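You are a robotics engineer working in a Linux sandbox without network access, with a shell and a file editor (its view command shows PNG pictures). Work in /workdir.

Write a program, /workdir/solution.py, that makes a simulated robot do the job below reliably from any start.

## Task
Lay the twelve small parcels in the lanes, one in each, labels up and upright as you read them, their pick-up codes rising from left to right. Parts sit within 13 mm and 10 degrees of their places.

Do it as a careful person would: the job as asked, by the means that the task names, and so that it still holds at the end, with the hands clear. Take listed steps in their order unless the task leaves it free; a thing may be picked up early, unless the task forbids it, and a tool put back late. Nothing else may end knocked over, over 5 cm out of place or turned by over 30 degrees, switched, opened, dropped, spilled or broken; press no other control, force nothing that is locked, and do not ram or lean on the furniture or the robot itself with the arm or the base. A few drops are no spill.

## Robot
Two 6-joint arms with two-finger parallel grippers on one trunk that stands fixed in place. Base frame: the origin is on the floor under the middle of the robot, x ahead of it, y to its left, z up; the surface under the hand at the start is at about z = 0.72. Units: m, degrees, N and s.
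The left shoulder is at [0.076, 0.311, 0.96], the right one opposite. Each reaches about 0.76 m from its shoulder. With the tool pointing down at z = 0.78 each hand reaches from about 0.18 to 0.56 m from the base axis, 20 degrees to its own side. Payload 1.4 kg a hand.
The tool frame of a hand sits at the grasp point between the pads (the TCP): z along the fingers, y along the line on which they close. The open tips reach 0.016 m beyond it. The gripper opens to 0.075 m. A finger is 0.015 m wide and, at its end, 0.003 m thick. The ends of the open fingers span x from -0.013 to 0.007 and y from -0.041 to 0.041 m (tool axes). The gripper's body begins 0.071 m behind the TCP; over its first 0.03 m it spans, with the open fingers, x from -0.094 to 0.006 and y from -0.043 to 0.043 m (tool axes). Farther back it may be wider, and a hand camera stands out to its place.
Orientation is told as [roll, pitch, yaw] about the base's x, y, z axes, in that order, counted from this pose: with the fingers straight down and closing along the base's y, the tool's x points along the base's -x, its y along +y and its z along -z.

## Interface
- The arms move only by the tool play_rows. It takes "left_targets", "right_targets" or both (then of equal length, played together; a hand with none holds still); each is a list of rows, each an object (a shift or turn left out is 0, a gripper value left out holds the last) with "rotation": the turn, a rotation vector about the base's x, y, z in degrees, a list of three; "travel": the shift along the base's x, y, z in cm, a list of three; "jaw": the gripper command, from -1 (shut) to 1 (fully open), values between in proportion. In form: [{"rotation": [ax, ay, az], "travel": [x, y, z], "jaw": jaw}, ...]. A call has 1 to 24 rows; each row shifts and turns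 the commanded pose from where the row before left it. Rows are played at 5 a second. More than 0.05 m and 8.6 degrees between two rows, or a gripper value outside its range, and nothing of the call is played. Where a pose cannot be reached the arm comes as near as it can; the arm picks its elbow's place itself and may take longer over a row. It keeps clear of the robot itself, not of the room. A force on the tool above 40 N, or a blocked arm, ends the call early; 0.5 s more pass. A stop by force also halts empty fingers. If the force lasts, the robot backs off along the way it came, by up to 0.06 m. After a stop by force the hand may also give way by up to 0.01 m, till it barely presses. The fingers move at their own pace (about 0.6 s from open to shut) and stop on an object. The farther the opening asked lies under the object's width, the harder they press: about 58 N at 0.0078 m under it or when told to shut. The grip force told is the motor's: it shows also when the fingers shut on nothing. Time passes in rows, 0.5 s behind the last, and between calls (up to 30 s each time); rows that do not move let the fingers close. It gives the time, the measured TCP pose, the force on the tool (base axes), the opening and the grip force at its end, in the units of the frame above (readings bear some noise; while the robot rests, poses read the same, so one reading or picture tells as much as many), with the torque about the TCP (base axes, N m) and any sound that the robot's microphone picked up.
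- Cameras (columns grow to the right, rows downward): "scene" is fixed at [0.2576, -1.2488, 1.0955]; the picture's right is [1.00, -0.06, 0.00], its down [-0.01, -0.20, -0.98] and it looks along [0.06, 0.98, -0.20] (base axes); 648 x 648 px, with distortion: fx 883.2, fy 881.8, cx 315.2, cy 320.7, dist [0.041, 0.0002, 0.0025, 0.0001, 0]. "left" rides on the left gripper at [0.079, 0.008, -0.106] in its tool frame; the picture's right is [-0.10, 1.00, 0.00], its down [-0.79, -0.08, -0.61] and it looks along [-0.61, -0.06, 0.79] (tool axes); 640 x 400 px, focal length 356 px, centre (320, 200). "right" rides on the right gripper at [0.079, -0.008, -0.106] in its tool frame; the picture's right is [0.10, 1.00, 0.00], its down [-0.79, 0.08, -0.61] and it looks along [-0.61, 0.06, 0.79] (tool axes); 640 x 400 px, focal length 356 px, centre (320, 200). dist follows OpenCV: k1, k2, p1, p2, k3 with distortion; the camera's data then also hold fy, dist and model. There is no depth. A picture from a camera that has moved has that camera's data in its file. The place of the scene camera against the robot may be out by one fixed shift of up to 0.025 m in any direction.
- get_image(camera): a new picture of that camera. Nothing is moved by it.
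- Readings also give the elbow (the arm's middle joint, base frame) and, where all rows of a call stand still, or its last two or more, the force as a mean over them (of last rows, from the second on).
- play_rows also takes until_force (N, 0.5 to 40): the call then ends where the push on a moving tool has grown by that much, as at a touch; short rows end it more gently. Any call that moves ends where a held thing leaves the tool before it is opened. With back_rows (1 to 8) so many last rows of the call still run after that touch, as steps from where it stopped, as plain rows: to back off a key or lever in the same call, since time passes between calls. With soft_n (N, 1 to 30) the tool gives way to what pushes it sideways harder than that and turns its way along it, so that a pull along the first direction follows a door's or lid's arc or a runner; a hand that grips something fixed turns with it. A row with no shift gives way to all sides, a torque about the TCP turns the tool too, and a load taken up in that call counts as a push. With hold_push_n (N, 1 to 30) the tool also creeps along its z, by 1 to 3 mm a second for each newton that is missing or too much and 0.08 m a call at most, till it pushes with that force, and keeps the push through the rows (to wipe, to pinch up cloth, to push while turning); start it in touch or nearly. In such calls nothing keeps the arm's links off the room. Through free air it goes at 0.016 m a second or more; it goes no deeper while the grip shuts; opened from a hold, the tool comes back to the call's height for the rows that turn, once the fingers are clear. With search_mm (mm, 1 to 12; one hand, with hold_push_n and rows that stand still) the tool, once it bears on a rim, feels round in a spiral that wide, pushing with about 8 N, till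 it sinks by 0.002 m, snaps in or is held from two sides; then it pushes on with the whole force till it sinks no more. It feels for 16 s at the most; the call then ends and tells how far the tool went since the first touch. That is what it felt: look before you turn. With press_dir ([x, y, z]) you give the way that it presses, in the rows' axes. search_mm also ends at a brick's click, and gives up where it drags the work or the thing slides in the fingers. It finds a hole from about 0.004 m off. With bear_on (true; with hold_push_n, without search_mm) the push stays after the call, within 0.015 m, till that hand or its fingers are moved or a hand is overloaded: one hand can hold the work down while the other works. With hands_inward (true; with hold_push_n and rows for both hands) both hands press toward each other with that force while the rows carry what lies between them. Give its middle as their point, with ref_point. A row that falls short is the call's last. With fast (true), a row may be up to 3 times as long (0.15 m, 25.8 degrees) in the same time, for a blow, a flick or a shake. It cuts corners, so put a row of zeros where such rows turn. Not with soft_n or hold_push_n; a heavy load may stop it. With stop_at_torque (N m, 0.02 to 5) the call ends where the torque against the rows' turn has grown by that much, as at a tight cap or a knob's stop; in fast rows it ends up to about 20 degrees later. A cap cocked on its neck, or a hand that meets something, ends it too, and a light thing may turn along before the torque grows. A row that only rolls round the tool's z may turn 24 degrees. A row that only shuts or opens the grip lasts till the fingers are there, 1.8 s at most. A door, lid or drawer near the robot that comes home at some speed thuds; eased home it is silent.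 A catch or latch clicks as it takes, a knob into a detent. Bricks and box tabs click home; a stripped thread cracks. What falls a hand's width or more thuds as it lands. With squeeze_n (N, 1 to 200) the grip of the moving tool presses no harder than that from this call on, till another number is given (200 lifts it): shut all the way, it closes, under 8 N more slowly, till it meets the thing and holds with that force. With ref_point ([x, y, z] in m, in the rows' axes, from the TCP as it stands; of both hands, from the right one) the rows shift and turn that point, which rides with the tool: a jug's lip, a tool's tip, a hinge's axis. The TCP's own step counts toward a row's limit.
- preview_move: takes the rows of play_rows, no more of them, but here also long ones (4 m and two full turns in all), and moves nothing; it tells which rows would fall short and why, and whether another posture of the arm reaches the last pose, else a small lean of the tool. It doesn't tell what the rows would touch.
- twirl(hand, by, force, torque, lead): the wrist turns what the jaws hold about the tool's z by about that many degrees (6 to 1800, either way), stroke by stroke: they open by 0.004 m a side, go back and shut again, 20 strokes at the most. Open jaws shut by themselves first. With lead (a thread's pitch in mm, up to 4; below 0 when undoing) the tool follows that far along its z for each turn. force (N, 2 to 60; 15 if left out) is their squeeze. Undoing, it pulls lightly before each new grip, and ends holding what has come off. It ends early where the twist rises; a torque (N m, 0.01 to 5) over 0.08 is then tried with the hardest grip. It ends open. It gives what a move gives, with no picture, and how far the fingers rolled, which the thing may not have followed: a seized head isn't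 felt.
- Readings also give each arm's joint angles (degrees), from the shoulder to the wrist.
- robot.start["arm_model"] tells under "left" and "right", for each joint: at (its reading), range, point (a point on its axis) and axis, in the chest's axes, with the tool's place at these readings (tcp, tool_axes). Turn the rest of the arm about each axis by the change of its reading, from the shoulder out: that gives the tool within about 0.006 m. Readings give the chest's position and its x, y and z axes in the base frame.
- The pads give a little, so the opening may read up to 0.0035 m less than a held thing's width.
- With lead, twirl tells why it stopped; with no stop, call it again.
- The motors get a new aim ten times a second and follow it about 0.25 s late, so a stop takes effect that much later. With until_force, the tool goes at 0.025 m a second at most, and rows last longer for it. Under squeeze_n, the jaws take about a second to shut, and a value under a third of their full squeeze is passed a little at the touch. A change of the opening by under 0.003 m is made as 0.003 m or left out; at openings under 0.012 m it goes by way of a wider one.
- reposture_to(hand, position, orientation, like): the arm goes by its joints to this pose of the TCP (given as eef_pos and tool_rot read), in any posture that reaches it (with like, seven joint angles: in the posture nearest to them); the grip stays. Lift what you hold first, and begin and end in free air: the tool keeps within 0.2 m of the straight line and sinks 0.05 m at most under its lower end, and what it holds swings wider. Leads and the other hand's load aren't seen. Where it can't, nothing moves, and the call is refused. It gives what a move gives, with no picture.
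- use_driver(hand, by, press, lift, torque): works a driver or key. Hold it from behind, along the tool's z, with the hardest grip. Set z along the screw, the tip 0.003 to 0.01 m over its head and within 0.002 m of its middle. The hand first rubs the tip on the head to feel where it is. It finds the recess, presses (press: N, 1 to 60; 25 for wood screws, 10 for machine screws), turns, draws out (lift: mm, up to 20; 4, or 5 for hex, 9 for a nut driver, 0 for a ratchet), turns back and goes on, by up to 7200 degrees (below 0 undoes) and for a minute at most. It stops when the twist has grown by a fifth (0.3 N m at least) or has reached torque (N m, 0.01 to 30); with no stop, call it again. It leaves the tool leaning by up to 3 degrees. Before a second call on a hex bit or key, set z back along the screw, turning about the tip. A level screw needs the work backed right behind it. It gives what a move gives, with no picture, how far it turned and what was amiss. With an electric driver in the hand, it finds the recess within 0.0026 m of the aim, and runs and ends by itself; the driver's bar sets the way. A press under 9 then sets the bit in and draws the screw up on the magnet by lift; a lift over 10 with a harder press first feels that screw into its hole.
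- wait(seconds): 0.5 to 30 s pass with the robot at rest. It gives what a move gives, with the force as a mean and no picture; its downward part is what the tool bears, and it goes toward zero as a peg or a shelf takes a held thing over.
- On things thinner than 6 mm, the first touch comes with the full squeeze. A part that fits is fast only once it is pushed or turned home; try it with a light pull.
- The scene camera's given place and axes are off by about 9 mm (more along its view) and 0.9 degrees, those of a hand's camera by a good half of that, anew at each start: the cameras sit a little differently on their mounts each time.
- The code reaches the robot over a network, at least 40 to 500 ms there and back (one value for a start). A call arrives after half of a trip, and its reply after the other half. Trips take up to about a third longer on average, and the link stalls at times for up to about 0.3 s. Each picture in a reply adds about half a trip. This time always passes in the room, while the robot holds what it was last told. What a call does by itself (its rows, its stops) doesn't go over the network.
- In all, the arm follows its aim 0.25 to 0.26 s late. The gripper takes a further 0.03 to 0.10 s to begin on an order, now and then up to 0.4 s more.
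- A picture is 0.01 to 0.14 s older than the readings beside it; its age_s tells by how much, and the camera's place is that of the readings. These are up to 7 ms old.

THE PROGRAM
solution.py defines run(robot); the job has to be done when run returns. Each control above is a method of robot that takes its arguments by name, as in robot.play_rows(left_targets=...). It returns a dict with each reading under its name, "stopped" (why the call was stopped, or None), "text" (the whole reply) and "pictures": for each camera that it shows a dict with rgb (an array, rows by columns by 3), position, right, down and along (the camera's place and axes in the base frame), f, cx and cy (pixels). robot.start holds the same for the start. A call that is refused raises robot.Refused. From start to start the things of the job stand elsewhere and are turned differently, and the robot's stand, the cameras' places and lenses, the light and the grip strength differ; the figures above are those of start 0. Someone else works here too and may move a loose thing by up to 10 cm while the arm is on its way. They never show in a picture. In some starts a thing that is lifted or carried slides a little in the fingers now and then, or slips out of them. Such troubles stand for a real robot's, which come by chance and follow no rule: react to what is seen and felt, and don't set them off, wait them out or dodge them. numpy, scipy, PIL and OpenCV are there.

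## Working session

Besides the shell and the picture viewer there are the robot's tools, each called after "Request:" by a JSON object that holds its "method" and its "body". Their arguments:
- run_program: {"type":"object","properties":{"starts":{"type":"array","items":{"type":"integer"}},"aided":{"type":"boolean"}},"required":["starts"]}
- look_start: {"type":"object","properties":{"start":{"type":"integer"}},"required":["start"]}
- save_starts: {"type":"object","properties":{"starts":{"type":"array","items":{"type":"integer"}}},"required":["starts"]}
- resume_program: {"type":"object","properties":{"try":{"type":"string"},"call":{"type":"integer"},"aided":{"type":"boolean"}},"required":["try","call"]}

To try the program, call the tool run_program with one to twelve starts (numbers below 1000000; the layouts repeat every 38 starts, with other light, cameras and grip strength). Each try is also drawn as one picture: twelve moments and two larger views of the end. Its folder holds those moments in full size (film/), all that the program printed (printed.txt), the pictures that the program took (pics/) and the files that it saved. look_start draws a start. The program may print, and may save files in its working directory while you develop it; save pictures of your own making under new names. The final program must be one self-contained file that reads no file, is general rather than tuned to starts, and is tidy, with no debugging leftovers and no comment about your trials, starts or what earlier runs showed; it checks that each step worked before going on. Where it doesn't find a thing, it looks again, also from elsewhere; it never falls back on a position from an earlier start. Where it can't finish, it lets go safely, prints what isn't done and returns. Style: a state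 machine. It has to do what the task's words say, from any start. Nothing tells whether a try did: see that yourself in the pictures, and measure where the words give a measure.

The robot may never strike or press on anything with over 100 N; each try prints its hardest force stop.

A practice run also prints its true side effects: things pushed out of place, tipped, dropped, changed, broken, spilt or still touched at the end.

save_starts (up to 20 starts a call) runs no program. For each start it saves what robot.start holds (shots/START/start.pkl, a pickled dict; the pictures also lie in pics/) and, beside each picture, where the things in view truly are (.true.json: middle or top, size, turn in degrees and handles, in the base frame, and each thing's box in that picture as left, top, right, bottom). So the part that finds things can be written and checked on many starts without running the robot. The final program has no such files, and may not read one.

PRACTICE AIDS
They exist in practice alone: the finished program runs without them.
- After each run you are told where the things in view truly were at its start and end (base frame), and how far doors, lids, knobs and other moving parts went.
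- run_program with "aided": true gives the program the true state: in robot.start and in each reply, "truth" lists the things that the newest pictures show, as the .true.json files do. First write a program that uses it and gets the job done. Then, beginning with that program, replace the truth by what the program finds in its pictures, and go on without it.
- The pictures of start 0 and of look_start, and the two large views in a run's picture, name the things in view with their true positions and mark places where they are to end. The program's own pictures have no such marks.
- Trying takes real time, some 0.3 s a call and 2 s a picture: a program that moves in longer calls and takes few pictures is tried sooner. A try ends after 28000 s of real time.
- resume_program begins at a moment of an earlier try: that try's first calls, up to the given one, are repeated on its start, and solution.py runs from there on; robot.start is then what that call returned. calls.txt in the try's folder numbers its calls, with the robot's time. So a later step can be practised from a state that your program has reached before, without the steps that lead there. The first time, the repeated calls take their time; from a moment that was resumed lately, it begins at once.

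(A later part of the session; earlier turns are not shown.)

```bash
cd /workdir; cat src/30*.py
```

```text
# ----------------------------------------------------------------------------
# Code labels: a model of their print, and finding, reading and following them.
# A label's frame lies at its middle and is turned like its parcel's.
# ----------------------------------------------------------------------------

def arc(u, v, half_width, half_height, start, end):
    angles = np.radians(np.linspace(start, end, 16))
    return list(zip(u + half_width * np.cos(angles), v + half_height * np.sin(angles)))


# For each digit its width and its pen strokes, in millimetres from its middle.
DIGITS = [
    (9.15, [arc(0.1, 3.9, 2.7, 2.8, 0, 180) + arc(0.1, -3.7, 2.7, 2.8, 180, 360) + [(2.8, 3.9)]]),
    (6.65, [[(-2.1, 5.4), (0.8, 6.7), (0.8, -6.5)]]),
    (8.65, [arc(0.2, 3.9, 2.7, 2.8, 185, -30) + [(-2.4, -5.8), (-2.4, -6.5), (3.0, -6.5)]]),
    (8.50, [arc(0.0, 3.8, 2.6, 2.9, 175, -100), arc(0.0, -3.0, 2.7, 3.6, 100, -175)]),
    (8.75, [[(1.5, -6.5), (1.5, 6.7), (1.0, 6.7), (-3.2, -2.4), (3.2, -2.4)]]),
    (8.60, [[(2.5, 6.7), (-2.0, 6.7), (-2.3, 0.2)], arc(0.1, -2.4, 2.8, 4.2, 140, -170)]),
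    (8.85, [arc(0.3, 4.0, 2.7, 2.7, 10, 180) + arc(0.3, -2.8, 2.7, 3.8, 180, 540)]),
    (6.80, [[(-2.4, 6.7), (2.2, 6.7), (-0.9, -6.5)]]),
    (8.80, [arc(0.0, 3.7, 2.6, 3.0, 0, 360), arc(0.0, -3.0, 2.8, 3.6, 0, 360)]),
    (8.85, [arc(-0.2, -3.8, 2.7, 2.7, 190, 360) + arc(-0.2, 3.0, 2.7, 3.8, 0, 360)])]
CODE_LENGTH = 4
PEN = 1.55
FINE = 10           # drawing points to the millimetre
LABEL_SIZE = (42, 29)
DIGIT_ROWS = slice(6, 23)
PATCH_STEP = 0.0005


def plane_grid(columns, rows, step):
    """Points of the plane z = 0, laid out like a picture whose top is toward +x."""
    across, down = np.meshgrid(np.arange(columns) - (columns - 1) / 2, np.arange(rows) - (rows - 1) / 2)
    return np.dstack([-down, -across, 0 * down]) * step


def drawn(points):
    return np.round((np.array(points) * [1, -1] + np.array(LABEL_SIZE) / 2) * FINE).astype(np.int32)


def draw_digit(sheet, digit, u):
    for stroke in DIGITS[digit][1]:
        cv2.polylines(sheet, [drawn(np.add(stroke, [u, 0]))], False, 0.0, round(PEN * FINE))


def digit_places(digits):
    widths = np.array([width for width, _ in DIGITS])[digits]
    return widths.cumsum(axis=-1) - widths / 2 - widths.sum(axis=-1, keepdims=True) / 2


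def standard(patch):
    return (patch - patch.mean()) / (patch.std() + 1e-6)


def reduced(sheet, step, blur):
    size = tuple(round(side * 0.001 / step) for side in LABEL_SIZE)
    return cv2.resize(cv2.GaussianBlur(sheet, (0, 0), blur * FINE), size, interpolation=cv2.INTER_AREA)


@functools.cache
def label_print(code, step=PATCH_STEP):
    """The look of a label with these digits, or, for None, of any label."""
    sheet = np.ones((LABEL_SIZE[1] * FINE, LABEL_SIZE[0] * FINE), np.float32)
    cv2.rectangle(sheet, *drawn([(-19.2, 13.2), (-9.2, 10.0)]), 0.6, -1)
    cv2.rectangle(sheet, *drawn([(-6.5, 13.3), (18.9, 9.9)]), 0.45, -1)
    cv2.line(sheet, *drawn([(-17.2, -11.2), (17.2, -11.2)]), 0.0, round(4.1 * FINE))
    cv2.rectangle(sheet, *drawn([(-16.0, -10.1), (16.0, -12.3)]), 0.5, -1)
    if code is None:
        cv2.rectangle(sheet, *drawn([(-15.5, 7.5), (15.5, -7.3)]), 0.6, -1)
    else:
        for digit, u in zip(code, digit_places(list(code))):
            draw_digit(sheet, digit, u)
    return standard(reduced(sheet, step, 0.8))


@functools.cache
def code_book():
    """All codes, and for each the ink of its digits at one point to the millimetre."""
    codes = np.array(list(itertools.product(range(10), repeat=CODE_LENGTH)))
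    places = np.round(digit_places(codes) * 4).astype(int)
    ink = np.zeros((len(codes), DIGIT_ROWS.stop - DIGIT_ROWS.start, LABEL_SIZE[0]), np.float32)
    for digit, place in set(zip(codes.ravel(), places.ravel())):
        sheet = np.ones((LABEL_SIZE[1] * FINE, LABEL_SIZE[0] * FINE), np.float32)
        draw_digit(sheet, digit, place / 4)
        ink[((codes == digit) & (places == place)).any(axis=1)] += reduced(sheet, 0.001, 0.8)[DIGIT_ROWS]
    ink = ink[:, :, 2:-2].reshape(len(codes), -1)
    ink -= ink.mean(axis=1, keepdims=True)
    return codes, ink / np.linalg.norm(ink, axis=1, keepdims=True)


PRINT_SCALE = 0.988  # of a real label against its drawing
LABEL_GRID = plane_grid(2 * LABEL_SIZE[0], 2 * LABEL_SIZE[1], PRINT_SCALE * PATCH_STEP)
VIEW_PLAY = 0.0010
LEAST_DETAIL = 1.7  # cosine of the slant over the distance, below which print is too coarse

# How far a label may be from a guess, lying or between the fingers.
LYING = np.array([0.005, 0.005, 0.008, 4.0, 4.0, 8.0])
HELD = np.array([0.008, 0.001, 0.005, 1.0, 8.0, 1.5])


def unshaded(patch, step):
    """A patch's brightness as a share of the paper's white nearby, which shadows do not change."""
    patch = cv2.GaussianBlur(patch, (0, 0), 0.0004 / step)
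    paper = cv2.morphologyEx(patch, cv2.MORPH_CLOSE, np.ones([round(0.006 / step) | 1] * 2))
    return patch / (cv2.GaussianBlur(paper, (0, 0), 0.0015 / step) + 5)


def label_patch(view, pose, detail=LEAST_DETAIL):
    """The label's area as a view shows it, or None if it is not plainly in view."""
    eye = apply(inverse(pose), view.eye)
    if eye[2] < detail * (eye @ eye):
        return None
    patch = view.sample(view.grey, apply(pose, LABEL_GRID))
    return None if np.isnan(patch).any() else standard(unshaded(patch, PATCH_STEP))


def align_label(views, code, guess, spread=LYING, rounds=8):
    """Fits a label's pose to the views; returns it and each view's likeness, up to 1.

    The unknowns, each as a share of its spread, are the pose's offset from the guess
    and a small shift for each view, since no camera's pose is known exactly.
    """
    model, points = label_print(code), LABEL_GRID.reshape(-1, 3)
    offset, likeness = np.zeros(6 + 2 * len(views)), np.zeros(len(views))
    for _ in range(rounds):
        pose = guess @ nudge(offset[:6] * spread)
        normal, gradient = np.eye(len(offset)), offset.copy()
        for index, view in enumerate(views):
            own = np.r_[:6, 6 + 2 * index, 7 + 2 * index]
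            patch = label_patch(view, pose @ shift(*offset[own[6:]] * VIEW_PLAY))
            likeness[index] = 0.0 if patch is None else (patch * model).mean()
            if likeness[index] <= 0:
                continue
            down, across = (slope.ravel() for slope in np.gradient(patch + model, 2 * PATCH_STEP))
            sight = points - apply(inverse(pose), view.eye)
            deeper = (down * sight[:, 0] + across * sight[:, 1]) / sight[:, 2]
            by_shift = np.c_[-down, -across, deeper]
            by_pose = np.c_[by_shift, np.radians(np.cross(points, by_shift))]
            slope = np.c_[by_pose * spread, by_shift[:, :2] * VIEW_PLAY]
            weight = 0.02 * likeness[index] ** 2 / (1.05 - likeness[index])
            normal[np.ix_(own, own)] += weight * slope.T @ slope
            gradient[own] += weight * slope.T @ (patch - model).ravel()
        offset -= np.linalg.solve(normal, gradient)
    return pose, likeness


def read_label(view, guess):
    """Reads a label; returns its likeness, its code and its pose."""
    codes, ink = code_book()
    pose, readings = align_label([view], None, guess, rounds=6)[0], {None: (0.0, None, guess)}
    for _ in range(2):
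        patch = label_patch(view, pose)
        if patch is None:
            break
        digits = cv2.resize(patch, LABEL_SIZE, interpolation=cv2.INTER_AREA)[DIGIT_ROWS, 2:-2]
        for code in map(tuple, codes[np.argsort(-ink @ digits.ravel())[:2]].tolist()):
            if code not in readings:
                fitted, likeness = align_label([view], code, pose, rounds=6)
                readings[code] = likeness[0], code, fitted
        pose = likest(readings.values())[2]
    return likest(readings.values())


def likest(readings):
    return max(readings, key=lambda reading: reading[0])


def turned_matches(plan, model, least):
    """Peaks of a plan view's likeness with a model at any turn: (row, column, turn), best first."""
    model = standard(model[1 - model.shape[0] % 2:, 1 - model.shape[1] % 2:])
    size = int(math.hypot(*model.shape)) | 1
    padded = np.zeros((size, size, 2), np.float32)
    top, left = (size - model.shape[0]) // 2, (size - model.shape[1]) // 2
    padded[top:top + model.shape[0], left:left + model.shape[1]] = np.dstack([model, 1 + 0 * model])
    known = np.nan_to_num(plan, nan=np.nanmedian(plan))
    scores = np.zeros((36, *plan.shape), np.float32)
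    for index in range(18):
        spin = cv2.getRotationMatrix2D((size // 2, size // 2), 10.0 * index, 1)
        pattern, area = cv2.split(cv2.warpAffine(padded, spin, (size, size)))
        pattern = (pattern - area * pattern.sum() / area.sum()) / area.sum()
        mean, square = (cv2.filter2D(image, -1, area / area.sum()) for image in (known, known ** 2))
        contrast = np.sqrt(np.maximum(square - mean ** 2, 0) + (0.05 * mean) ** 2 + 1e-3)
        scores[index] = cv2.filter2D(known, -1, pattern) / contrast
        scores[index + 18] = cv2.filter2D(known, -1, pattern[::-1, ::-1]) / contrast
    around = np.array([cv2.dilate(score, np.ones((5, 5))) for score in scores])
    around = np.maximum(around, np.maximum(np.roll(around, 1, axis=0), np.roll(around, -1, axis=0)))
    turns, rows, columns = np.nonzero((scores == around) & (scores > least) & ~np.isnan(plan))
    return np.c_[rows, columns, 10 * turns][np.argsort(-scores[turns, rows, columns])]


RECOGNISED = 0.74
DIGIT_GRID = plane_grid(*LABEL_SIZE, 0.001)[DIGIT_ROWS, 2:-2].reshape(-1, 3)
SEARCH_STEP = 0.0014


def spot_labels(view, plane, size):
    """The labels in one view within `size` round a plane's origin: (likeness, code, pose) each."""
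    grid = plane_grid(round(size[1] / SEARCH_STEP), round(size[0] / SEARCH_STEP), SEARCH_STEP)
    plan = view.sample(cv2.GaussianBlur(view.grey, (0, 0), 0.6), apply(plane, grid))
    sight = apply(inverse(plane), view.eye) - grid
    plan[sight[..., 2] < LEAST_DETAIL * (sight ** 2).sum(axis=2)] = np.nan
    rows, columns = np.nonzero(~np.isnan(plan))
    if len(rows) < 2000:
        return []
    window = np.s_[rows.min():rows.max(), columns.min():columns.max()]
    matches = turned_matches(cv2.GaussianBlur(plan[window], (0, 0), 0.6),
                             label_print(None, SEARCH_STEP)[1:-1, 1:-1], 0.4)
    guesses = [plane @ shift(*grid[window][row, column]) @ turn("z", angle) @ shift(y=aside)
               for row, column, angle in matches[:400] for aside in (-0.001, 0.001)]
    if not guesses:
        return []
    digits = view.sample(view.grey, np.array([apply(guess, DIGIT_GRID) for guess in guesses]))
    digits = np.nan_to_num([standard(row) for row in digits]) / math.sqrt(len(DIGIT_GRID))
    promise = (digits @ code_book()[1].T).max(axis=1)
    found = []
    for index in np.argsort(-promise)[:16]:
        if promise[index] > 0.5 and all(apart(guesses[index], pose)[0] > 0.03 for *_, pose in found):
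            reading = read_label(view, guesses[index])
            if reading[0] > RECOGNISED:
                found.append(reading)
    return found


def fuse_label(views, first, code, pose):
    """Settles a label seen in one view with all others; returns its pose and the agreeing views."""
    sight = (pose[:3, 3] - first.eye) / (pose[2, 3] - first.eye[2])
    others = [view for view in views if view is not first and label_patch(view, pose) is not None]
    depths = [shift(*sight * rise) @ pose for rise in np.arange(-0.012, 0.0125, 0.0015)]
    best = max(depths, key=lambda guess: (align_label(others, code, guess, rounds=1)[1] ** 3).sum())
    best, likeness = align_label([first] + others, code, best)
    agreeing = [view for view, like in zip([first] + others, likeness) if like > 0.6]
    return (align_label(agreeing, code, best)[0], agreeing) if len(agreeing) > 1 else (pose, [first])


def follow_label(view, code, guess):
    """Looks for a known label near a guess; returns its pose, or None."""
    grid = plane_grid(81, 71, 0.001)
    plan = unshaded(np.nan_to_num(view.sample(view.grey, apply(guess, grid))), 0.001)
    for row, column, angle in turned_matches(plan, label_print(code, 0.001), 0.4)[:3]:
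        start = guess @ shift(*grid[row, column]) @ turn("z", angle)
        pose, likeness = align_label([view], code, start)
        if likeness[0] > RECOGNISED:
            return pose
    return None


def held_label(view, code, guess):
    """Looks for the label of a held parcel, which may have slid or tipped between the pads."""
    grid, matches = plane_grid(LABEL_SIZE[0] + 4, LABEL_SIZE[1] + 70, 0.001), []
    for tilt, rise in itertools.product(range(-28, 29, 4), np.arange(-0.018, 0.019, 0.003)):
        plane = guess @ shift(z=rise) @ turn("y", tilt)
        strip = unshaded(np.nan_to_num(view.sample(view.grey, apply(plane, grid))), 0.001)
        scores = cv2.matchTemplate(strip, label_print(code, 0.001), cv2.TM_CCOEFF_NORMED)
        _, score, _, (column, row) = cv2.minMaxLoc(scores)
        matches.append((score, plane @ shift(0.001 * (35 - row), 0.001 * (2 - column))))
    pose, likeness = align_label([view], code, max(matches, key=lambda match: match[0])[1], HELD)
    return pose if likeness[0] > RECOGNISED else None
```

```bash
cd /workdir; cat src/35*.py
```

```text
# ----------------------------------------------------------------------------
# Parcels
# ----------------------------------------------------------------------------

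MAILER_SIZE = (0.124, 0.056)   # length and width of the largest
BOX_SIZE = (0.116, 0.052, 0.036)   # of a carton, and of a mailer without its flaps
HEIGHTS = (0.024, 0.046)       # of the flattest and the thickest parcel
NARROWEST = 0.0445             # what is narrower than this lies on its side
MAILER_LABEL = 0.0265          # from a mailer's middle to its code label
CARTON_LABEL = 0.0205          # from a carton's foot to its code label
ROUNDING = 0.0014              # how far a carton's round edges lie inside its box's outline
CORNERS = np.array(list(itertools.product((-0.5, 0.5), repeat=3)))


def floor_under(pose):
    """The height of what a level parcel at this pose rests on."""
    if abs(pose[0, 3]) > RACK_BACK or abs(pose[1, 3]) > RACK_END:
        return 0.0
    lanes = np.floor(apply(pose, CORNERS * [0.10, 0.04, 0])[:, 1] / LANE_PITCH)
    return DIVIDER_TOP if np.ptp(lanes) else LANE_FLOOR


@dataclass(eq=False)
class Parcel:
    pose: np.ndarray
    size: np.ndarray
    carton: bool
    code: tuple = None
    slant: float = 0.0   # of the label on a bulging mailer
    sightings: int = 0

    @property
    def face_up(self):
        return self.pose[2, 2] > 0

    @property
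    def on_side(self):
        return self.code is None and self.size[1] < NARROWEST

    @property
    def flat(self):
        """Whether it lies level on the table or on a lane's floor."""
        return abs(self.pose[2, 2]) > 0.9999 and self.seat[2, 3] < LANE_FLOOR + 0.001

    @property
    def label(self):
        """The label's pose on the parcel."""
        back = self.size[0] / 2 - CARTON_LABEL if self.carton else MAILER_LABEL
        return shift(-back, 0, self.size[2] / 2) @ turn("y", self.slant)

    @property
    def seat(self):
        return self.pose @ turn("x", 0 if self.face_up else 180) @ shift(z=-self.size[2] / 2)

    @property
    def mark(self):
        """The point to look at: the label, or the middle of the back."""
        return (self.pose @ self.label if self.face_up else self.seat @ shift(z=self.size[2]))[:3, 3]

    def covers(self, points, margin):
        local = abs(apply(inverse(self.pose), points))
        return (local[..., :2] < self.size[:2] / 2 + margin).all(axis=-1)

    def turned(self):
        """The parcel as it will be once turned over or, if it is on its side, by a quarter."""
        size = (self.size[0], MAILER_SIZE[1], self.size[1]) if self.on_side else self.size
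        return Parcel(self.pose, np.array(size), self.carton)

    def gauge(self, width):
        """Takes the width that the fingers found; with it, it may prove to lie on another face."""
        seat, was_on_side = self.seat, self.on_side
        self.size[1] = width
        if self.on_side != was_on_side:
            self.size[2] = BOX_SIZE[1 if self.on_side else 2]
            self.pose = seat @ shift(z=self.size[2] / 2) @ turn("x", 180)

    def locate(self, label, trust):
        """Takes its pose from its label's.

        If that fits with lying level on its floor, it does, and what is left over
        refines its height and its label's slant.
        """
        self.pose = label @ inverse(self.label)
        floor, level = floor_under(self.pose), levelled(label)
        roll, pitch = relative(level, label)[3:5]
        rise = label[2, 3] - floor - self.size[2]
        if abs(roll) < 4.5 and abs(pitch - self.slant) < 5.5 and abs(rise) < 0.007:
            self.size[2] += trust * rise
            self.slant += trust * (pitch - self.slant)
            level[2, 3] = floor + self.size[2]
            self.pose = level @ turn("y", self.slant) @ inverse(self.label)


def tints(view):
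    """A view's red over green, green over blue and brightness, as logarithms."""
    red, green, blue = cv2.split(np.log(cv2.GaussianBlur(view.colour, (3, 3), 0) + 4))
    return np.array([red - green, green - blue, (red + green + blue) / 3])


def brown(view):
    """1 where a view shows brown card, 0 elsewhere, NaN on the gripper."""
    warm, yellow = (tint - np.nanmedian(tint) for tint in tints(view)[:2])
    card = (yellow > 0.25) & (warm > 0.1) & (warm < 0.15 + yellow)
    return np.where(np.isnan(warm), np.nan, card).astype(np.float32)


def wrapping(view, known):
    """1 where a view shows something unknown, 0 on the bare table and rack, NaN elsewhere."""
    x, y = view.ground(0.008)
    judged = (x > TABLE_FRONT + 0.008) & (x < WALL) & (abs(y) < TABLE_END - 0.008) & ~np.isnan(view.grey)
    judged &= (abs(x + 0.083) > 0.017) | (abs(y) > RACK_END + 0.006)
    for parcel in known:
        judged &= ~view.silhouette(apply(parcel.pose, CORNERS * (parcel.size + 0.004)))
    if judged.sum() < 5000:
        return np.full(judged.shape, np.nan, np.float32)
    warm, yellow, bright = (tint - np.nanpercentile(tint[judged], rank)
                            for tint, rank in zip(tints(view), (50, 50, 85)))
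    odd = (abs(warm) > 0.045) | (abs(yellow + 0.05) > 0.11) | (abs(bright + 0.33) > 0.62)
    return np.where(judged, cv2.medianBlur(odd.astype(np.uint8), 5), np.nan).astype(np.float32)


def outline_edges(view, pose, size):
    """The edges of a box that form its outline in a view: middle in box units, axis, way out."""
    eye = apply(inverse(pose), view.eye)
    for axis, first, second in ((0, 1, 2), (1, 2, 0), (2, 0, 1)):
        for signs in itertools.product((-1, 1), repeat=2):
            facing = [sign * eye[k] > size[k] / 2 for sign, k in zip(signs, (first, second))]
            if facing[0] != facing[1]:
                middle = np.zeros(3)
                middle[[first, second]] = np.array(signs) / 2
                outward = np.cross(np.eye(3)[axis], eye - middle * size)
                yield middle, axis, outward / np.linalg.norm(outward) * np.sign(outward @ middle)


def fit_box(masks, pose, size, size_spread):
    """Fits a lying box to its silhouettes {view: mask}.

    Returns its pose and size, and the shares of its sides and of its ends that fit.
    """
    guess, spread = np.r_[pose[:2, 3], 0.0, size], np.r_[0.02, 0.02, 20.0, [size_spread] * 3]
    floor, lie, values = pose[2, 3] - size[2] / 2, shift(*-pose[:3, 3]) @ pose, guess.copy()
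    for reach in (0.014, 0.010, 0.007, 0.006, 0.005, 0.005):
        size = values[3:]
        pose = shift(*values[:2], floor + size[2] / 2) @ turn("z", values[2]) @ lie
        slopes, misses, fitting, tried = [np.zeros((0, 6))], [[]], np.zeros(2), np.zeros(2)
        for view, mask in masks.items():
            for middle, axis, outward in outline_edges(view, pose, size):
                count = round(size[axis] / 0.006)
                units = middle + np.linspace(-0.4, 0.4, count)[:, None] * np.eye(3)[axis]
                points, way = apply(pose, units * size), pose[:3, :3] @ outward
                profiles, offsets = scan(view, mask, points, pose[:3, axis], way, reach + 0.002)
                drops = profiles[:, :-8] - profiles[:, 8:]
                seen = ~np.isnan(drops).any(axis=1)
                found = seen & (np.nan_to_num(drops).max(axis=1) > 0.6)
                weights = np.maximum(drops[found], 0) ** 4
                misses.append(weights @ offsets[4:-4] / weights.sum(axis=1) + ROUNDING)
                swing = np.radians(np.cross(points - pose[:3, 3], way)[:, 2])
                slopes.append(np.c_[np.tile(way[:2], (count, 1)), swing,
                                    units * outward + [0, 0, way[2] / 2]][found] * spread)
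                fitting[min(axis, 1)] += np.exp(-(misses[-1] / 0.004) ** 2).sum()
                tried[min(axis, 1)] += seen.sum()
        slope, miss = np.concatenate(slopes), np.concatenate(misses)
        step = np.zeros(6)
        for scatter in (reach, reach / 2, reach / 4):
            weight = 1 / (scatter * (1 + ((miss - slope @ step) / scatter) ** 2)) ** 2 / 4
            step = np.linalg.solve(np.eye(6) + slope.T @ (slope * weight[:, None]),
                                   slope.T @ (miss * weight) - (values - guess) / spread)
        values = values + step * spread
    return pose, size, fitting / np.maximum(tried, [20, 6])


VOTE_STEP = 0.004
VOTE_GRID = plane_grid(290, 120, VOTE_STEP) + [-0.088, 0, 0.022]


def spot_unlabelled(masks, known, carton):
    """The parcels in the masks {view: mask} that are none of the known ones, taken as face down."""
    votes = np.array([view.sample(mask, VOTE_GRID) for view, mask in masks.items()])
    plan = np.nansum(votes, axis=0) / np.maximum((~np.isnan(votes)).sum(axis=0), 1)
    plan[(VOTE_GRID[..., 0] < TABLE_FRONT) | (abs(VOTE_GRID[..., 1]) > TABLE_END)] = 0
    for parcel in known:
        plan[parcel.covers(VOTE_GRID, 0.008)] = 0
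    model = np.pad(np.ones([round(side / VOTE_STEP) for side in BOX_SIZE[:2]]), 3)
    found = []
    for row, column, angle in turned_matches(plan.astype(np.float32), model, 0.45)[:20]:
        x, y, _ = VOTE_GRID[row, column]
        if angle >= 180 or any(parcel.covers([x, y, 0.02], 0.015) for parcel in known + found):
            continue
        seat = shift(x, y) @ turn("z", angle)
        fits = [fit_box(masks, shift(z=floor_under(seat) + size[2] / 2) @ seat @ turn("x", 180), size, 0.006)
                for size in np.array(BOX_SIZE)[[[0, 1, 2], [0, 2, 1]]]]
        pose, size, shares = fits[int(fits[1][2].mean() > fits[0][2].mean() + 0.05)]
        note(None, 'unlabelled', carton, [(f[0][:3, 3] * 1e3, f[1] * 1e3, f[2] * 100) for f in fits])
        if shares.mean() > 0.4 and size[0] > 0.095:
            found.append(Parcel(pose, size, carton))
        if len(known + found) == LANES:
            break
    return found


def labelled_parcel(masks, code, label):
    """A new parcel for a label; masks holds the brown of the views that show it."""
    beside_tape = apply(label, plane_grid(2, 1, 0.037) + plane_grid(1, 5, 0.001) + [0.0215, 0, 0])
    carton = np.nanmean([view.sample(mask, beside_tape) for view, mask in masks.items()]) > 0.3
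    height = np.clip(label[2, 3] - floor_under(label @ shift(x=MAILER_LABEL)), *HEIGHTS)
    slant = 0.0 if carton else np.clip(relative(levelled(label), label)[4], -4, 4)
    return Parcel(label, np.r_[BOX_SIZE[:2] if carton else MAILER_SIZE, height], carton, code, slant)


def labels_at(views, height):
    """The labels at about this height over the table: (likeness, code, pose, view) each."""
    return [(*label, view) for view in views
            for label in spot_labels(view, shift(-0.088, 0, height), (0.44, 1.14))]


def find_parcels(views, labels, known):
    """The parcels that the views show; those of known codes {code: parcel} are brought up to date."""
    masks, found = {view: brown(view) for view in views}, {}
    for _, _, pose, view in sorted(labels, key=lambda label: -label[0]):
        votes = collections.Counter()
        for likeness, code, other, _ in labels:
            votes[code] += likeness * (np.linalg.norm((other - pose)[:3, 3]) < 0.028)
        code = max(votes, key=votes.get)
        if code in found or any(np.linalg.norm(parcel.mark - pose[:3, 3]) < 0.028
                                for parcel in found.values()):
            continue
        pose, agreeing = fuse_label(views, view, code, pose)
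        found[code] = known.get(code) or labelled_parcel(
            {view: masks[view] for view in agreeing}, code, pose)
        found[code].locate(pose, trust=0.2)
        found[code].sightings = math.ceil(votes[code])
    parcels = list(found.values())[:LANES]
    if len(parcels) < LANES:
        parcels += spot_unlabelled(masks, parcels, carton=True)
    if len(parcels) < LANES:
        parcels += spot_unlabelled({view: wrapping(view, parcels) for view in views}, parcels, carton=False)
    return parcels
```

```bash
cd /workdir; cat src/40*.py src/45*.py src/50*.py
```

```text
# ----------------------------------------------------------------------------
# Free space: where a hand can be, and the ways between such poses
# ----------------------------------------------------------------------------

WIDEST = 0.075         # the gripper's opening
CARRY_HEIGHT = 0.115   # of the grasp point, with a parcel clear above all others

# Up a finger: z, its thickness there and how far it reaches along x.
FINGER_LEVELS = [(-0.016, 0.0030, 0.007), (-0.003, 0.0050, 0.018), (0.010, 0.0073, 0.030),
                 (0.022, 0.0120, 0.045), (0.034, 0.0175, 0.065), (0.048, 0.0240, 0.095)]
# Balls (x, y, z, radius) round the gripper's body, its camera and the wrist.
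BODY_BALLS = np.array([[x, y, z, 0.012] for x in (-0.002, 0.090) for y in (-0.04, 0.04)
                       for z in (0.075, 0.100)] + [[-0.086, 0, 0.110, 0.024], [*WRIST_IN_HAND, 0.05]])
WRIST_MOTOR = (0.076, -0.012, 0.036)  # ahead of the wrist, above it, radius; it does not roll


def block(xs, ys, zs):
    low, high = np.array([xs, ys, zs]).T
    return shift(*(low + high) / 2), high - low


def outside(box, points):
    """The distance of points from a box (pose, size), below zero inside it."""
    beyond = abs(apply(inverse(box[0]), points)) - box[1] / 2
    return np.linalg.norm(np.maximum(beyond, 0), axis=-1) + np.minimum(beyond.max(axis=-1), 0)


def hand_balls(gap):
    fingers = [[x, side * (gap / 2 + thickness), z, 0.0] for z, thickness, reach in FINGER_LEVELS
               for x in np.linspace(-0.007, reach, 3) for side in (1, -1)]
    return np.r_[fingers, BODY_BALLS]


class Space:
    """The arms' obstacles: the furniture and some parcels; and the grasps (hand, pose) that failed."""

    def __init__(self, calibration, parcels, failures=()):
        self.calibration, self.parcels, self.failures = calibration, parcels, failures
        stand, stand_size = block((-0.3, 0.170), (-0.46, 0.46), (0.0, 0.870))
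        side_wall, side_wall_size = block((-1.0, 1.0), (0.68, 1.0), (0.0, 2.0))
        self.boxes = [(parcel.pose, parcel.size) for parcel in parcels] + [
            (calibration.base @ stand, stand_size), (calibration.base @ side_wall, side_wall_size),
            block((WALL, 1.0), (-2.0, 2.0), (-1.0, 2.0)),
            block((TABLE_FRONT, WALL), (-TABLE_END, TABLE_END), (-0.1, 0.0)),
            block((-0.082, RACK_BACK), (-RACK_END, RACK_END), (0.0, DIVIDER_TOP)),
            block((0.065, RACK_BACK), (-RACK_END, RACK_END), (0.0, 0.027))]

    def without(self, *parcels):
        return Space(self.calibration, [parcel for parcel in self.parcels if parcel not in parcels],
                     self.failures)

    def setbacks(self, hand, poses):
        """For each pose, how often a grasp much like it has failed."""
        count = np.zeros(len(poses))
        for failed in (pose for own, pose in self.failures if own == hand):
            off = inverse(failed) @ poses
            count += (np.linalg.norm(off[:, :3, 3], axis=1) < 0.012) & (np.trace(off, 0, 1, 2) > 3.95)
        return count

    def room(self, hand, poses, gap, load=()):
        """For each pose, the degrees left to a joint's limit and the metres left to an obstacle."""
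        joints = self.calibration.joints(hand, poses)
        turning, clearance = joint_room(joints), np.full(len(poses), -1.0)
        near, roll = poses[turning > 0], np.radians(joints[turning > 0, 5])
        balls = np.r_[hand_balls(gap), np.reshape(load, (-1, 4))]
        ahead, above, radius = WRIST_MOTOR
        motor = WRIST_IN_HAND + np.c_[ahead * np.cos(roll), -ahead * np.sin(roll), above + 0 * roll]
        middles = np.concatenate([apply(near, balls[:, :3]), apply(near, motor[:, None])], axis=1)
        least = np.ones(len(near))
        for box in self.boxes:
            close = outside(box, near[:, :3, 3]) < (0.13 if box[1].max() < 0.2 else 1.0)
            gaps = outside(box, middles[close]) - np.r_[balls[:, 3], radius]
            least[close] = np.minimum(least[close], gaps.min(axis=1))
        clearance[turning > 0] = least
        return turning, clearance

    def arcs(self, hand, start, end):
        """Ways from pose to pose: straight, as the joints would go, and both with a rise."""
        first, last = self.calibration.joints(hand, np.array([start, end]))
        shares = np.linspace(0, 1, 21)[:, None]
        swung = np.array([self.calibration.hand_pose(hand, q) for q in first + shares * (last - first)])
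        straight = swung.copy()
        straight[:, :3, 3] = start[:3, 3] + shares * (end - start)[:3, 3]
        for rise, way in itertools.product((0.0, 0.04, 0.09), (straight, swung)):
            yield np.array([shift(z=rise * math.sin(math.pi * share) ** 0.5) @ pose
                            for share, pose in zip(shares[:-1, 0], way)] + [end])

    def way(self, hand, start, end, gap, load=()):
        """The first of the arcs that keeps well clear, or else the clearest."""
        ways = []
        for way in self.arcs(hand, start, end):
            clearance = self.room(hand, way, gap, load)[1]
            if clearance.min() >= min(0.015, clearance[0] - 0.002, clearance[-1] - 0.002) > 0:
                return way
            ways.append((clearance[1:-1].min(), way))
        return max(ways, key=lambda entry: entry[0])[1]

    def viewpoint(self, hand, target, yaw=0.0, pitch=0.0, roll=0.0, distance=0.21):
        """A pose near the one asked for from which the hand's camera sees a point, or None."""
        poses, costs = [], []
        for swing, lean, ray, farther in itertools.product(
                (0, -25, 25, -50, 50), range(-42, 19, 6), (21, 28, 35), (0.0, 0.04, 0.08)):
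            attitude = turn("z", yaw + swing) @ turn("y", pitch + lean) @ turn("x", roll)
            poses.append(shift(*target) @ attitude @ turn("y", -ray) @ shift(z=distance + farther)
                         @ turn("y", ray) @ shift(*-CAMERA_MOUNT[hand][:3, 3]))
            costs.append(abs(swing) + abs(lean) + 2 * (ray - 21) + 200 * farther)
        poses = np.array(poses)
        turning, clearance = self.room(hand, poses, WIDEST)
        costs = np.array(costs) + 0.5 * np.maximum(45 - self.calibration.joints(hand, poses)[:, 2], 0)
        fits = (turning > 4) & (clearance > 0.015) & (poses[:, 2, 3] > CARRY_HEIGHT - 0.015)
        return poses[fits][np.argmin(costs[fits])] if fits.any() else None

    def vantage(self, hand, near, target, gap):
        """A pose a little before or behind the one given that has a point well within the picture."""
        ahead = levelled(near)[:3, 0]
        poses = np.array([shift(*ahead * step) @ near
                          for step in sorted(np.arange(-0.06, 0.061, 0.01), key=abs)])
        sights = [apply(inverse(pose @ self.calibration.mount(hand)), target) for pose in poses]
        in_view = np.array([-0.32 < down / along < 0.12 for _, down, along in sights])
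        turning, clearance = self.room(hand, poses, gap)
        return poses[np.argmax(in_view & (turning > 2) & (clearance > 0.004))]
# ----------------------------------------------------------------------------
# Moving the arms and looking
# ----------------------------------------------------------------------------

SQUEEZE, TOUCH, CLASP = 25.0, 20.0, 5.0   # newtons
BRISK, SLOW = 0.035, 0.010    # metres a row
ROW_TURN, ROWS_A_CALL = 7.5, 24
EASING = (0.45, 0.15)         # of a last row, left for two shorter ones


class Stopped(Exception):
    """A move ended early."""


class Arms:
    """Both arms, steered by true poses in the table frame."""

    def __init__(self, robot):
        self.robot, self.reading, self.calibration = robot, robot.start, Calibration()
        self.bias = {hand: np.zeros(3) for hand in SIDE}
        self.bias = {hand: self.drift(hand, robot.start["pictures"][hand]) for hand in SIDE}

    def told(self, hand):
        """The hand's pose as read, in the base frame."""
        roll, pitch, yaw = self.reading[hand + "_tool_rot"]
        return (shift(*self.reading[hand + "_eef_pos"] + self.bias[hand])
                @ turn("z", yaw) @ turn("y", pitch) @ turn("x", roll))

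    def drift(self, hand, picture):
        """How far a picture's camera is from where the last reading has it."""
        return picture["position"] - apply(self.told(hand), CAMERA_MOUNT[hand][:3, 3])

    def joints(self, hand):
        return joints_for(inverse(SHOULDER[hand]) @ self.told(hand))

    def pose(self, hand):
        return self.calibration.hand_pose(hand, self.joints(hand))

    def gap(self, hand):
        return self.reading[hand + "_finger_gap"]

    def rows(self, hand, legs, stride):
        """Rows of even length along each leg, a list of poses, from where the hand is."""
        rows, last, joints = [], self.told(hand), [self.joints(hand)]
        for leg in legs:
            joints = np.r_[joints[-1:], self.calibration.joints(hand, np.array(leg))]
            aims = [last] + [SHOULDER[hand] @ forward(q) for q in joints[1:]]
            steps = np.array([between(*pair) for pair in itertools.pairwise(aims)])
            lengths = 1e-6 + np.max([np.linalg.norm(steps[:, :3], axis=1) / stride,
                                     np.linalg.norm(steps[:, 3:], axis=1) / ROW_TURN,
                                     abs(np.diff(joints, axis=0)).max(axis=1) / ROW_TURN], axis=0)
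            marks = np.r_[0, lengths.cumsum()]
            count = math.ceil(marks[-1])
            ticks = np.r_[1:count, count - np.array(EASING if leg is legs[-1] else ()), count]
            for mark in ticks / count * marks[-1]:
                index = np.searchsorted(marks, mark) - 1
                aim = moved(aims[index], steps[index] * (mark - marks[index]) / lengths[index])
                step, last = between(last, aim), aim
                rows.append({"travel": (100 * step[:3]).tolist(), "rotation": step[3:].tolist()})
        return rows

    def play(self, rows, **options):
        """Plays {hand: rows}, the shorter list held at its end."""
        count = max(map(len, rows.values()))
        rows = {hand: own + [{}] * (count - len(own)) for hand, own in rows.items()}
        size = math.ceil(count / math.ceil(count / ROWS_A_CALL))
        for first in range(0, count, size):
            targets = {hand + "_targets": own[first:first + size] for hand, own in rows.items()}
            self.reading = self.robot.play_rows(**targets, **options)
            if self.reading["stopped"]:
                raise Stopped(self.reading["stopped"])

    def move(self, hand, *legs, stride=BRISK, gap=None, **options):
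        rows = self.rows(hand, legs, stride)
        if gap is not None:
            rows[0]["jaw"] = jaw_for(gap)
        self.play({hand: rows}, **options)
        if apart(self.pose(hand), legs[-1][-1])[0] > 0.03:
            raise Stopped(f"the {hand} hand fell short")

    def settle(self, hand, pose, within, **options):
        """Makes up for the arm's friction till it rests this near a pose, along the hand's axes.

        It gives up before it would press hard on something that holds the hand back.
        """
        pressed = np.zeros(3)
        for _ in range(4):
            off = relative(pose, self.pose(hand))
            note(self, '  settle', off * MM, self.joints(hand)[2], self.reading[hand + '_contact_force'])
            if (abs(off[:3]) < within).all() and np.linalg.norm(off[3:]) < 1.2:
                return
            if pressed.any() and np.linalg.norm(pressed + off[:3]) > 0.008:
                return
            pressed += off[:3]
            self.move(hand, [pose], stride=SLOW, **options)

    def feel_way(self, hand, pose, within):
        """Goes gently to a pose, or until it touches; returns how far from it the hand stays."""
        with contextlib.suppress(Stopped):
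            self.move(hand, line(self.pose(hand), pose), stride=SLOW, until_force=TOUCH)
            self.settle(hand, pose, within, until_force=TOUCH)
        return apart(self.pose(hand), pose)[0]

    def carry_between(self, middle, path):
        """Presses both hands toward a point between them, takes it along a path, and parts them."""
        to_base = inverse(self.calibration.base)[:3, :3]
        rows, steps = [{}] * 6, np.diff(path, axis=0)
        length = np.linalg.norm(steps, axis=1).sum()
        for step in steps:
            count = math.ceil(np.linalg.norm(step) / length * 15)
            rows += [{"travel": (100 * to_base @ step / count).tolist()}] * count
        self.play({hand: rows for hand in SIDE}, hands_inward=True, hold_push_n=CLASP,
                  ref_point=(to_base @ (middle - self.pose("right")[:3, 3])).tolist())
        note(self, 'clasped', self.reading['text'])
        self.play({hand: [{"travel": [0, 0.5 * side, 0]}] * 7 for hand, side in SIDE.items()})

    def set_gap(self, hand, gap):
        self.play({hand: [{"jaw": jaw_for(gap)}]}, squeeze_n=SQUEEZE)

    def look(self, hand):
        """A picture from the hand's camera, taken once the arm has stopped swaying."""
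        for _ in range(3):
            picture = self.robot.get_image(camera=hand)["pictures"][hand]
            note(self, '  sway', self.drift(hand, picture) * 1e3, self.joints(hand)[2])
            if np.linalg.norm(self.drift(hand, picture)) < 0.0013:
                break
            self.reading = self.robot.wait(seconds=0.5)
        view = View(hand, picture, self.gap(hand))
        view.place(self.calibration)
        view.hide_gripper(self.calibration.mount(hand), 6)
        return view


def jaw_for(gap):
    return float(np.clip(2 * gap / WIDEST - 1, -1, 1))


def line(start, end):
    return [moved(start, share * between(start, end)) for share in np.linspace(0, 1, 7)[1:]]


def raised(pose, height=CARRY_HEIGHT):
    return shift(z=max(0.0, height - pose[2, 3])) @ pose


def is_low(pose):
    return pose[2, 3] < CARRY_HEIGHT - 0.02
# ----------------------------------------------------------------------------
# Planning: which grip, and by way of which resting places
#
# A seat is the pose on the floor under a lying parcel's middle. A wrist cannot
# make a half turn and neither arm reaches all lanes, so some parcels are set
# down on the way and taken anew.
# ----------------------------------------------------------------------------

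LEAST_PLAY = 0.0035    # between a parcel and each open finger
LEAST_GRASP = 0.030    # height over the seat that keeps the fingertips above the dividers
GRIP_OFFSET = 0.025
EASY_MOVE, EASY_DETOUR = 2.0, 2.7   # costs below which nothing better is sought
DEAD_END = 20.0        # the cost of a seat from which no way to the lane is known
LANE_AIM = -0.0035     # the middle of a lane's free length, between the strip and the back rail
CLASP_PLAY = 0.011     # between a parcel's ends and the hands that are to clasp it
CLASP_LIFT = 0.05
STAND_OFF = 0.08       # from where a hand looks at a parcel held out to it


@dataclass(frozen=True)
class Grip:
    hand: str
    facing: int     # the hand's turn on the parcel
    offset: float   # from the parcel's middle along the hand's x
    pitch: int

    def over_seat(self, parcel):
        height = max(LEAST_GRASP, parcel.size[2] - 0.009)
        return turn("z", self.facing) @ shift(self.offset, 0, height) @ turn("y", self.pitch)


GRIPS = [Grip(hand, facing, offset, pitch) for facing in (0, 180) for hand in SIDE
         for offset in (0.0, -GRIP_OFFSET, GRIP_OFFSET) for pitch in (22, 12, 0, -10, -18, -26, -34, -42)]
TABLE_SEATS = np.array([shift(x, y) @ turn("z", angle) for x in np.arange(-0.245, -0.14, 0.02)
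                        for y in np.arange(-0.48, 0.49, 0.024) for angle in range(0, 180, 15)])
OUTLINE = np.array([[x, y, 0.5] for x in np.linspace(-0.5, 0.5, 7) for y in (-0.5, 0, 0.5)])


def lane_seat(lane):
    return shift(LANE_AIM, lane_y(lane), LANE_FLOOR)


def grip_costs(space, parcel, seats):
    """What each grip (columns) costs at each seat (rows); infinite where it cannot be had."""
    costs, gap = np.full((len(seats), len(GRIPS)), np.inf), parcel.size[1] + 2 * LEAST_PLAY
    for column, grip in enumerate(GRIPS):
        poses = seats @ grip.over_seat(parcel)
        turning, clearance = space.room(grip.hand, poses, gap)
        setbacks = space.setbacks(grip.hand, poses)
        poses[:, 2, 3] = np.maximum(poses[:, 2, 3], CARRY_HEIGHT)
        turning = np.minimum(turning, joint_room(space.calibration.joints(grip.hand, poses)))
        cost = (0.5 + abs(grip.pitch + 5) / 300 + 5 * abs(grip.offset) + 1.5 * setbacks
                + 0.04 * np.maximum(12 - turning, 0)
                + 50 * np.maximum(0.006 - clearance, 0) + 300 * np.maximum(-clearance, 0))
        costs[:, column] = np.where((turning > 2.5) & (clearance > -0.004), cost, np.inf)
    return costs


def seat_clearance(parcel, seats, others):
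    """How far the parcel would lie from the nearest other one at each seat."""
    outline = apply(seats, OUTLINE * [*parcel.size[:2], 0.03])
    return np.min([np.ones(len(seats))] + [outside((other.pose, other.size), outline).min(axis=1)
                                           for other in others], axis=0)


def in_lane(space, parcel, lane):
    """The other parcels that keep one out of a lane."""
    return [other for other in space.without(parcel).parcels
            if seat_clearance(parcel, lane_seat(lane)[None], [other])[0] < 0.004]


def resting_seats(space, parcel):
    """The free seats on the table and in the lanes, both ways round, and the grips' costs there."""
    outline = apply(TABLE_SEATS, OUTLINE * parcel.size)
    on_table = ((outline[..., 0] > TABLE_FRONT + 0.006) & (outline[..., 0] < RACK_FRONT - 0.008)
                & (abs(outline[..., 1]) < TABLE_END - 0.01)).all(axis=1)
    seats = np.r_[TABLE_SEATS[on_table], [lane_seat(lane) for lane in range(LANES)]]
    clearance = seat_clearance(parcel, seats, space.parcels)
    seats, clearance = seats[clearance > 0.010], clearance[clearance > 0.010]
    costs = grip_costs(space, parcel, seats)
    costs += (10 * np.maximum(0.03 - clearance, 0) + 0.3 * (seats[:, 2, 3] > 0))[:, None]
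    return np.r_[seats, seats @ turn("z", 180)], np.r_[costs, np.roll(costs, len(GRIPS) // 2, axis=1)]


def routes(space, parcel, lane, direct=True, rests=True):
    """For each grip: the cost of bringing a parcel so held to its lane, and where to lay it next.

    With `direct` that may be the lane, if it is free; with `rests` a seat on the way.
    """
    goal, blockers = lane_seat(lane), in_lane(space, parcel, lane)
    final = grip_costs(space.without(parcel, *blockers), parcel, goal[None])[0]
    costs = final + (0 if direct and not blockers else np.inf)
    nexts = np.tile(goal, (len(GRIPS), 1, 1))
    if rests:
        seats, at_rest = resting_seats(space.without(parcel), parcel)
        detour = 0.2 * sum(np.linalg.norm((seats - end)[:, :2, 3], axis=1) for end in (parcel.pose, goal))
        onward = final
        for _ in range(3):
            by_seat = at_rest + (np.minimum((at_rest + onward).min(axis=1), DEAD_END) + detour)[:, None]
            onward = np.minimum(final, by_seat.min(axis=0, initial=np.inf))
        better = by_seat.min(axis=0, initial=np.inf) < costs
        if better.any():
            costs[better], nexts[better] = by_seat.min(axis=0)[better], seats[by_seat.argmin(axis=0)[better]]
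    return costs, nexts


def meeting(space, parcel, giving, taking):
    """The poses of two hands that hold a parcel between them so as to turn it, or None."""
    middles = np.array([shift(x, y, z) for z in np.arange(0.11, 0.27, 0.02)
                        for x in np.arange(-0.26, -0.02, 0.02) for y in np.arange(-0.18, 0.09, 0.03)])
    poses, ease, roll = [], np.full(len(middles), 8.0), 45 if parcel.on_side else 90
    for grip, shape in ((giving, parcel), (taking, parcel.turned())):
        poses.append(middles @ turn("x", -roll * SIDE[grip.hand]) @ shift(z=-shape.size[2] / 2)
                     @ turn("z", grip.facing) @ grip.over_seat(shape))
        for back in (0.0, STAND_OFF):
            turning, clearance = space.room(grip.hand, poses[-1] @ shift(z=back), WIDEST)
            ease = np.minimum(ease, np.where(clearance > 0.03, turning, -1))
    best = np.argmax(np.where(ease > 3, ease - 50 * middles[:, 2, 3] - 10 * middles[:, 0, 3], -99))
    return (poses[0][best], poses[1][best]) if ease[best] > 3 else None


def turnover(space, parcel, givings):
    """The first of these grips from which the other hand can take a parcel and then lay it down.

    Returns that grip, the other hand's and the poses of both, or None.
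    """
    space = space.without(parcel)
    at_rest = resting_seats(space, parcel.turned())[1].min(axis=0, initial=np.inf)
    for giving, pitch in itertools.product(givings, (-18, -26, -34)):
        taking = Grip(other_hand(giving.hand), 0, -GRIP_OFFSET, pitch)
        if at_rest[GRIPS.index(taking)] < np.inf and (poses := meeting(space, parcel, giving, taking)):
            return giving, taking, poses
    return None


def clasp(space, parcel):
    """For a parcel lying crosswise: both shut hands' poses at its ends and a free seat, or None."""
    space = space.without(parcel)
    middle = parcel.pose @ shift(z=0.006) @ turn("z", 90 if parcel.pose[1, 0] < 0 else -90)
    for x in (-0.005, -0.16, -0.2):
        seat = shift(x, parcel.pose[1, 3]) @ turn("z", heading(parcel.pose))
        seat[2, 3] = floor_under(seat)
        carried, poses = shift(*(seat - parcel.seat)[:3, 3]), {}
        for hand, side in SIDE.items():
            ends = np.array([middle @ shift(y=side * (parcel.size[0] / 2 + CLASP_PLAY))
                             @ turn("z", side * yaw) @ turn("x", -side * 12) @ turn("y", pitch)
                             @ shift(z=-FINGERTIP[2]) for yaw in (0, 8) for pitch in (-41, -44)])
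            turning, clearance = np.minimum(space.room(hand, ends, 0.0),
                                            space.room(hand, carried @ ends, 0.0))
            fits = (turning > 2.5) & (clearance > 0.002)
            if fits.any():
                poses[hand] = ends[np.argmax(fits)]
        if len(poses) == 2 and seat_clearance(parcel, seat[None], space.parcels) > 0.015:
            return poses, seat
    return None


def pick_costs(space, parcel):
    return grip_costs(space.without(parcel), parcel, parcel.seat[None])[0]


def next_move(space, parcels, waiting, lane_of):
    """The cheapest useful move: parcel, grip and seat (None for one to be turned over), or None."""
    picks = {parcel: pick_costs(space, parcel) for parcel in parcels}
    for parcel in sorted(waiting, key=lambda parcel: picks[parcel].min()):
        givings = [GRIPS[index] for index in np.argsort(picks[parcel]) if picks[parcel][index] < np.inf
                   and GRIPS[index].offset > 0 and GRIPS[index].pitch >= -18 * (not parcel.on_side)]
        if not parcel.face_up and givings and (plan := turnover(space, parcel, givings)):
            return parcel, plan[0], None
    movable = [parcel for parcel in parcels if picks[parcel].min() < np.inf]
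    ready = [parcel for parcel in waiting if parcel in movable]
    blockers = {parcel: in_lane(space, parcel, lane_of(parcel)) for parcel in ready if parcel.face_up}
    perched = [parcel for parcel in ready if not parcel.flat]
    free = [parcel for parcel in blockers if not blockers[parcel]]
    in_the_way = [parcel for parcel in ready if any(parcel in own for own in blockers.values())]
    crowding = [parcel for parcel in movable for stuck in waiting
                if picks[stuck].min() == np.inf and apart(parcel.pose, stuck.pose)[0] < 0.2
                and pick_costs(space.without(parcel), stuck).min() < np.inf]
    unturned = [parcel for parcel in ready if not parcel.face_up]
    for group, direct, rests, worst in (
            (perched, True, True, np.inf), (free, True, False, EASY_MOVE), (free, True, True, DEAD_END),
            (in_the_way, False, True, np.inf), (crowding + unturned, False, True, np.inf)):
        moves = []
        for parcel in group:
            costs, seats = routes(space, parcel, lane_of(parcel), direct and parcel.face_up, rests)
            best = np.argmin(picks[parcel] + costs)
            moves.append((picks[parcel][best] + costs[best], parcel, GRIPS[best], seats[best]))
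            if rests and moves[-1][0] < EASY_DETOUR:
                break
        if moves and min(move[0] for move in moves) < worst:
            return min(moves, key=lambda move: move[0])[1:]
    return None
```

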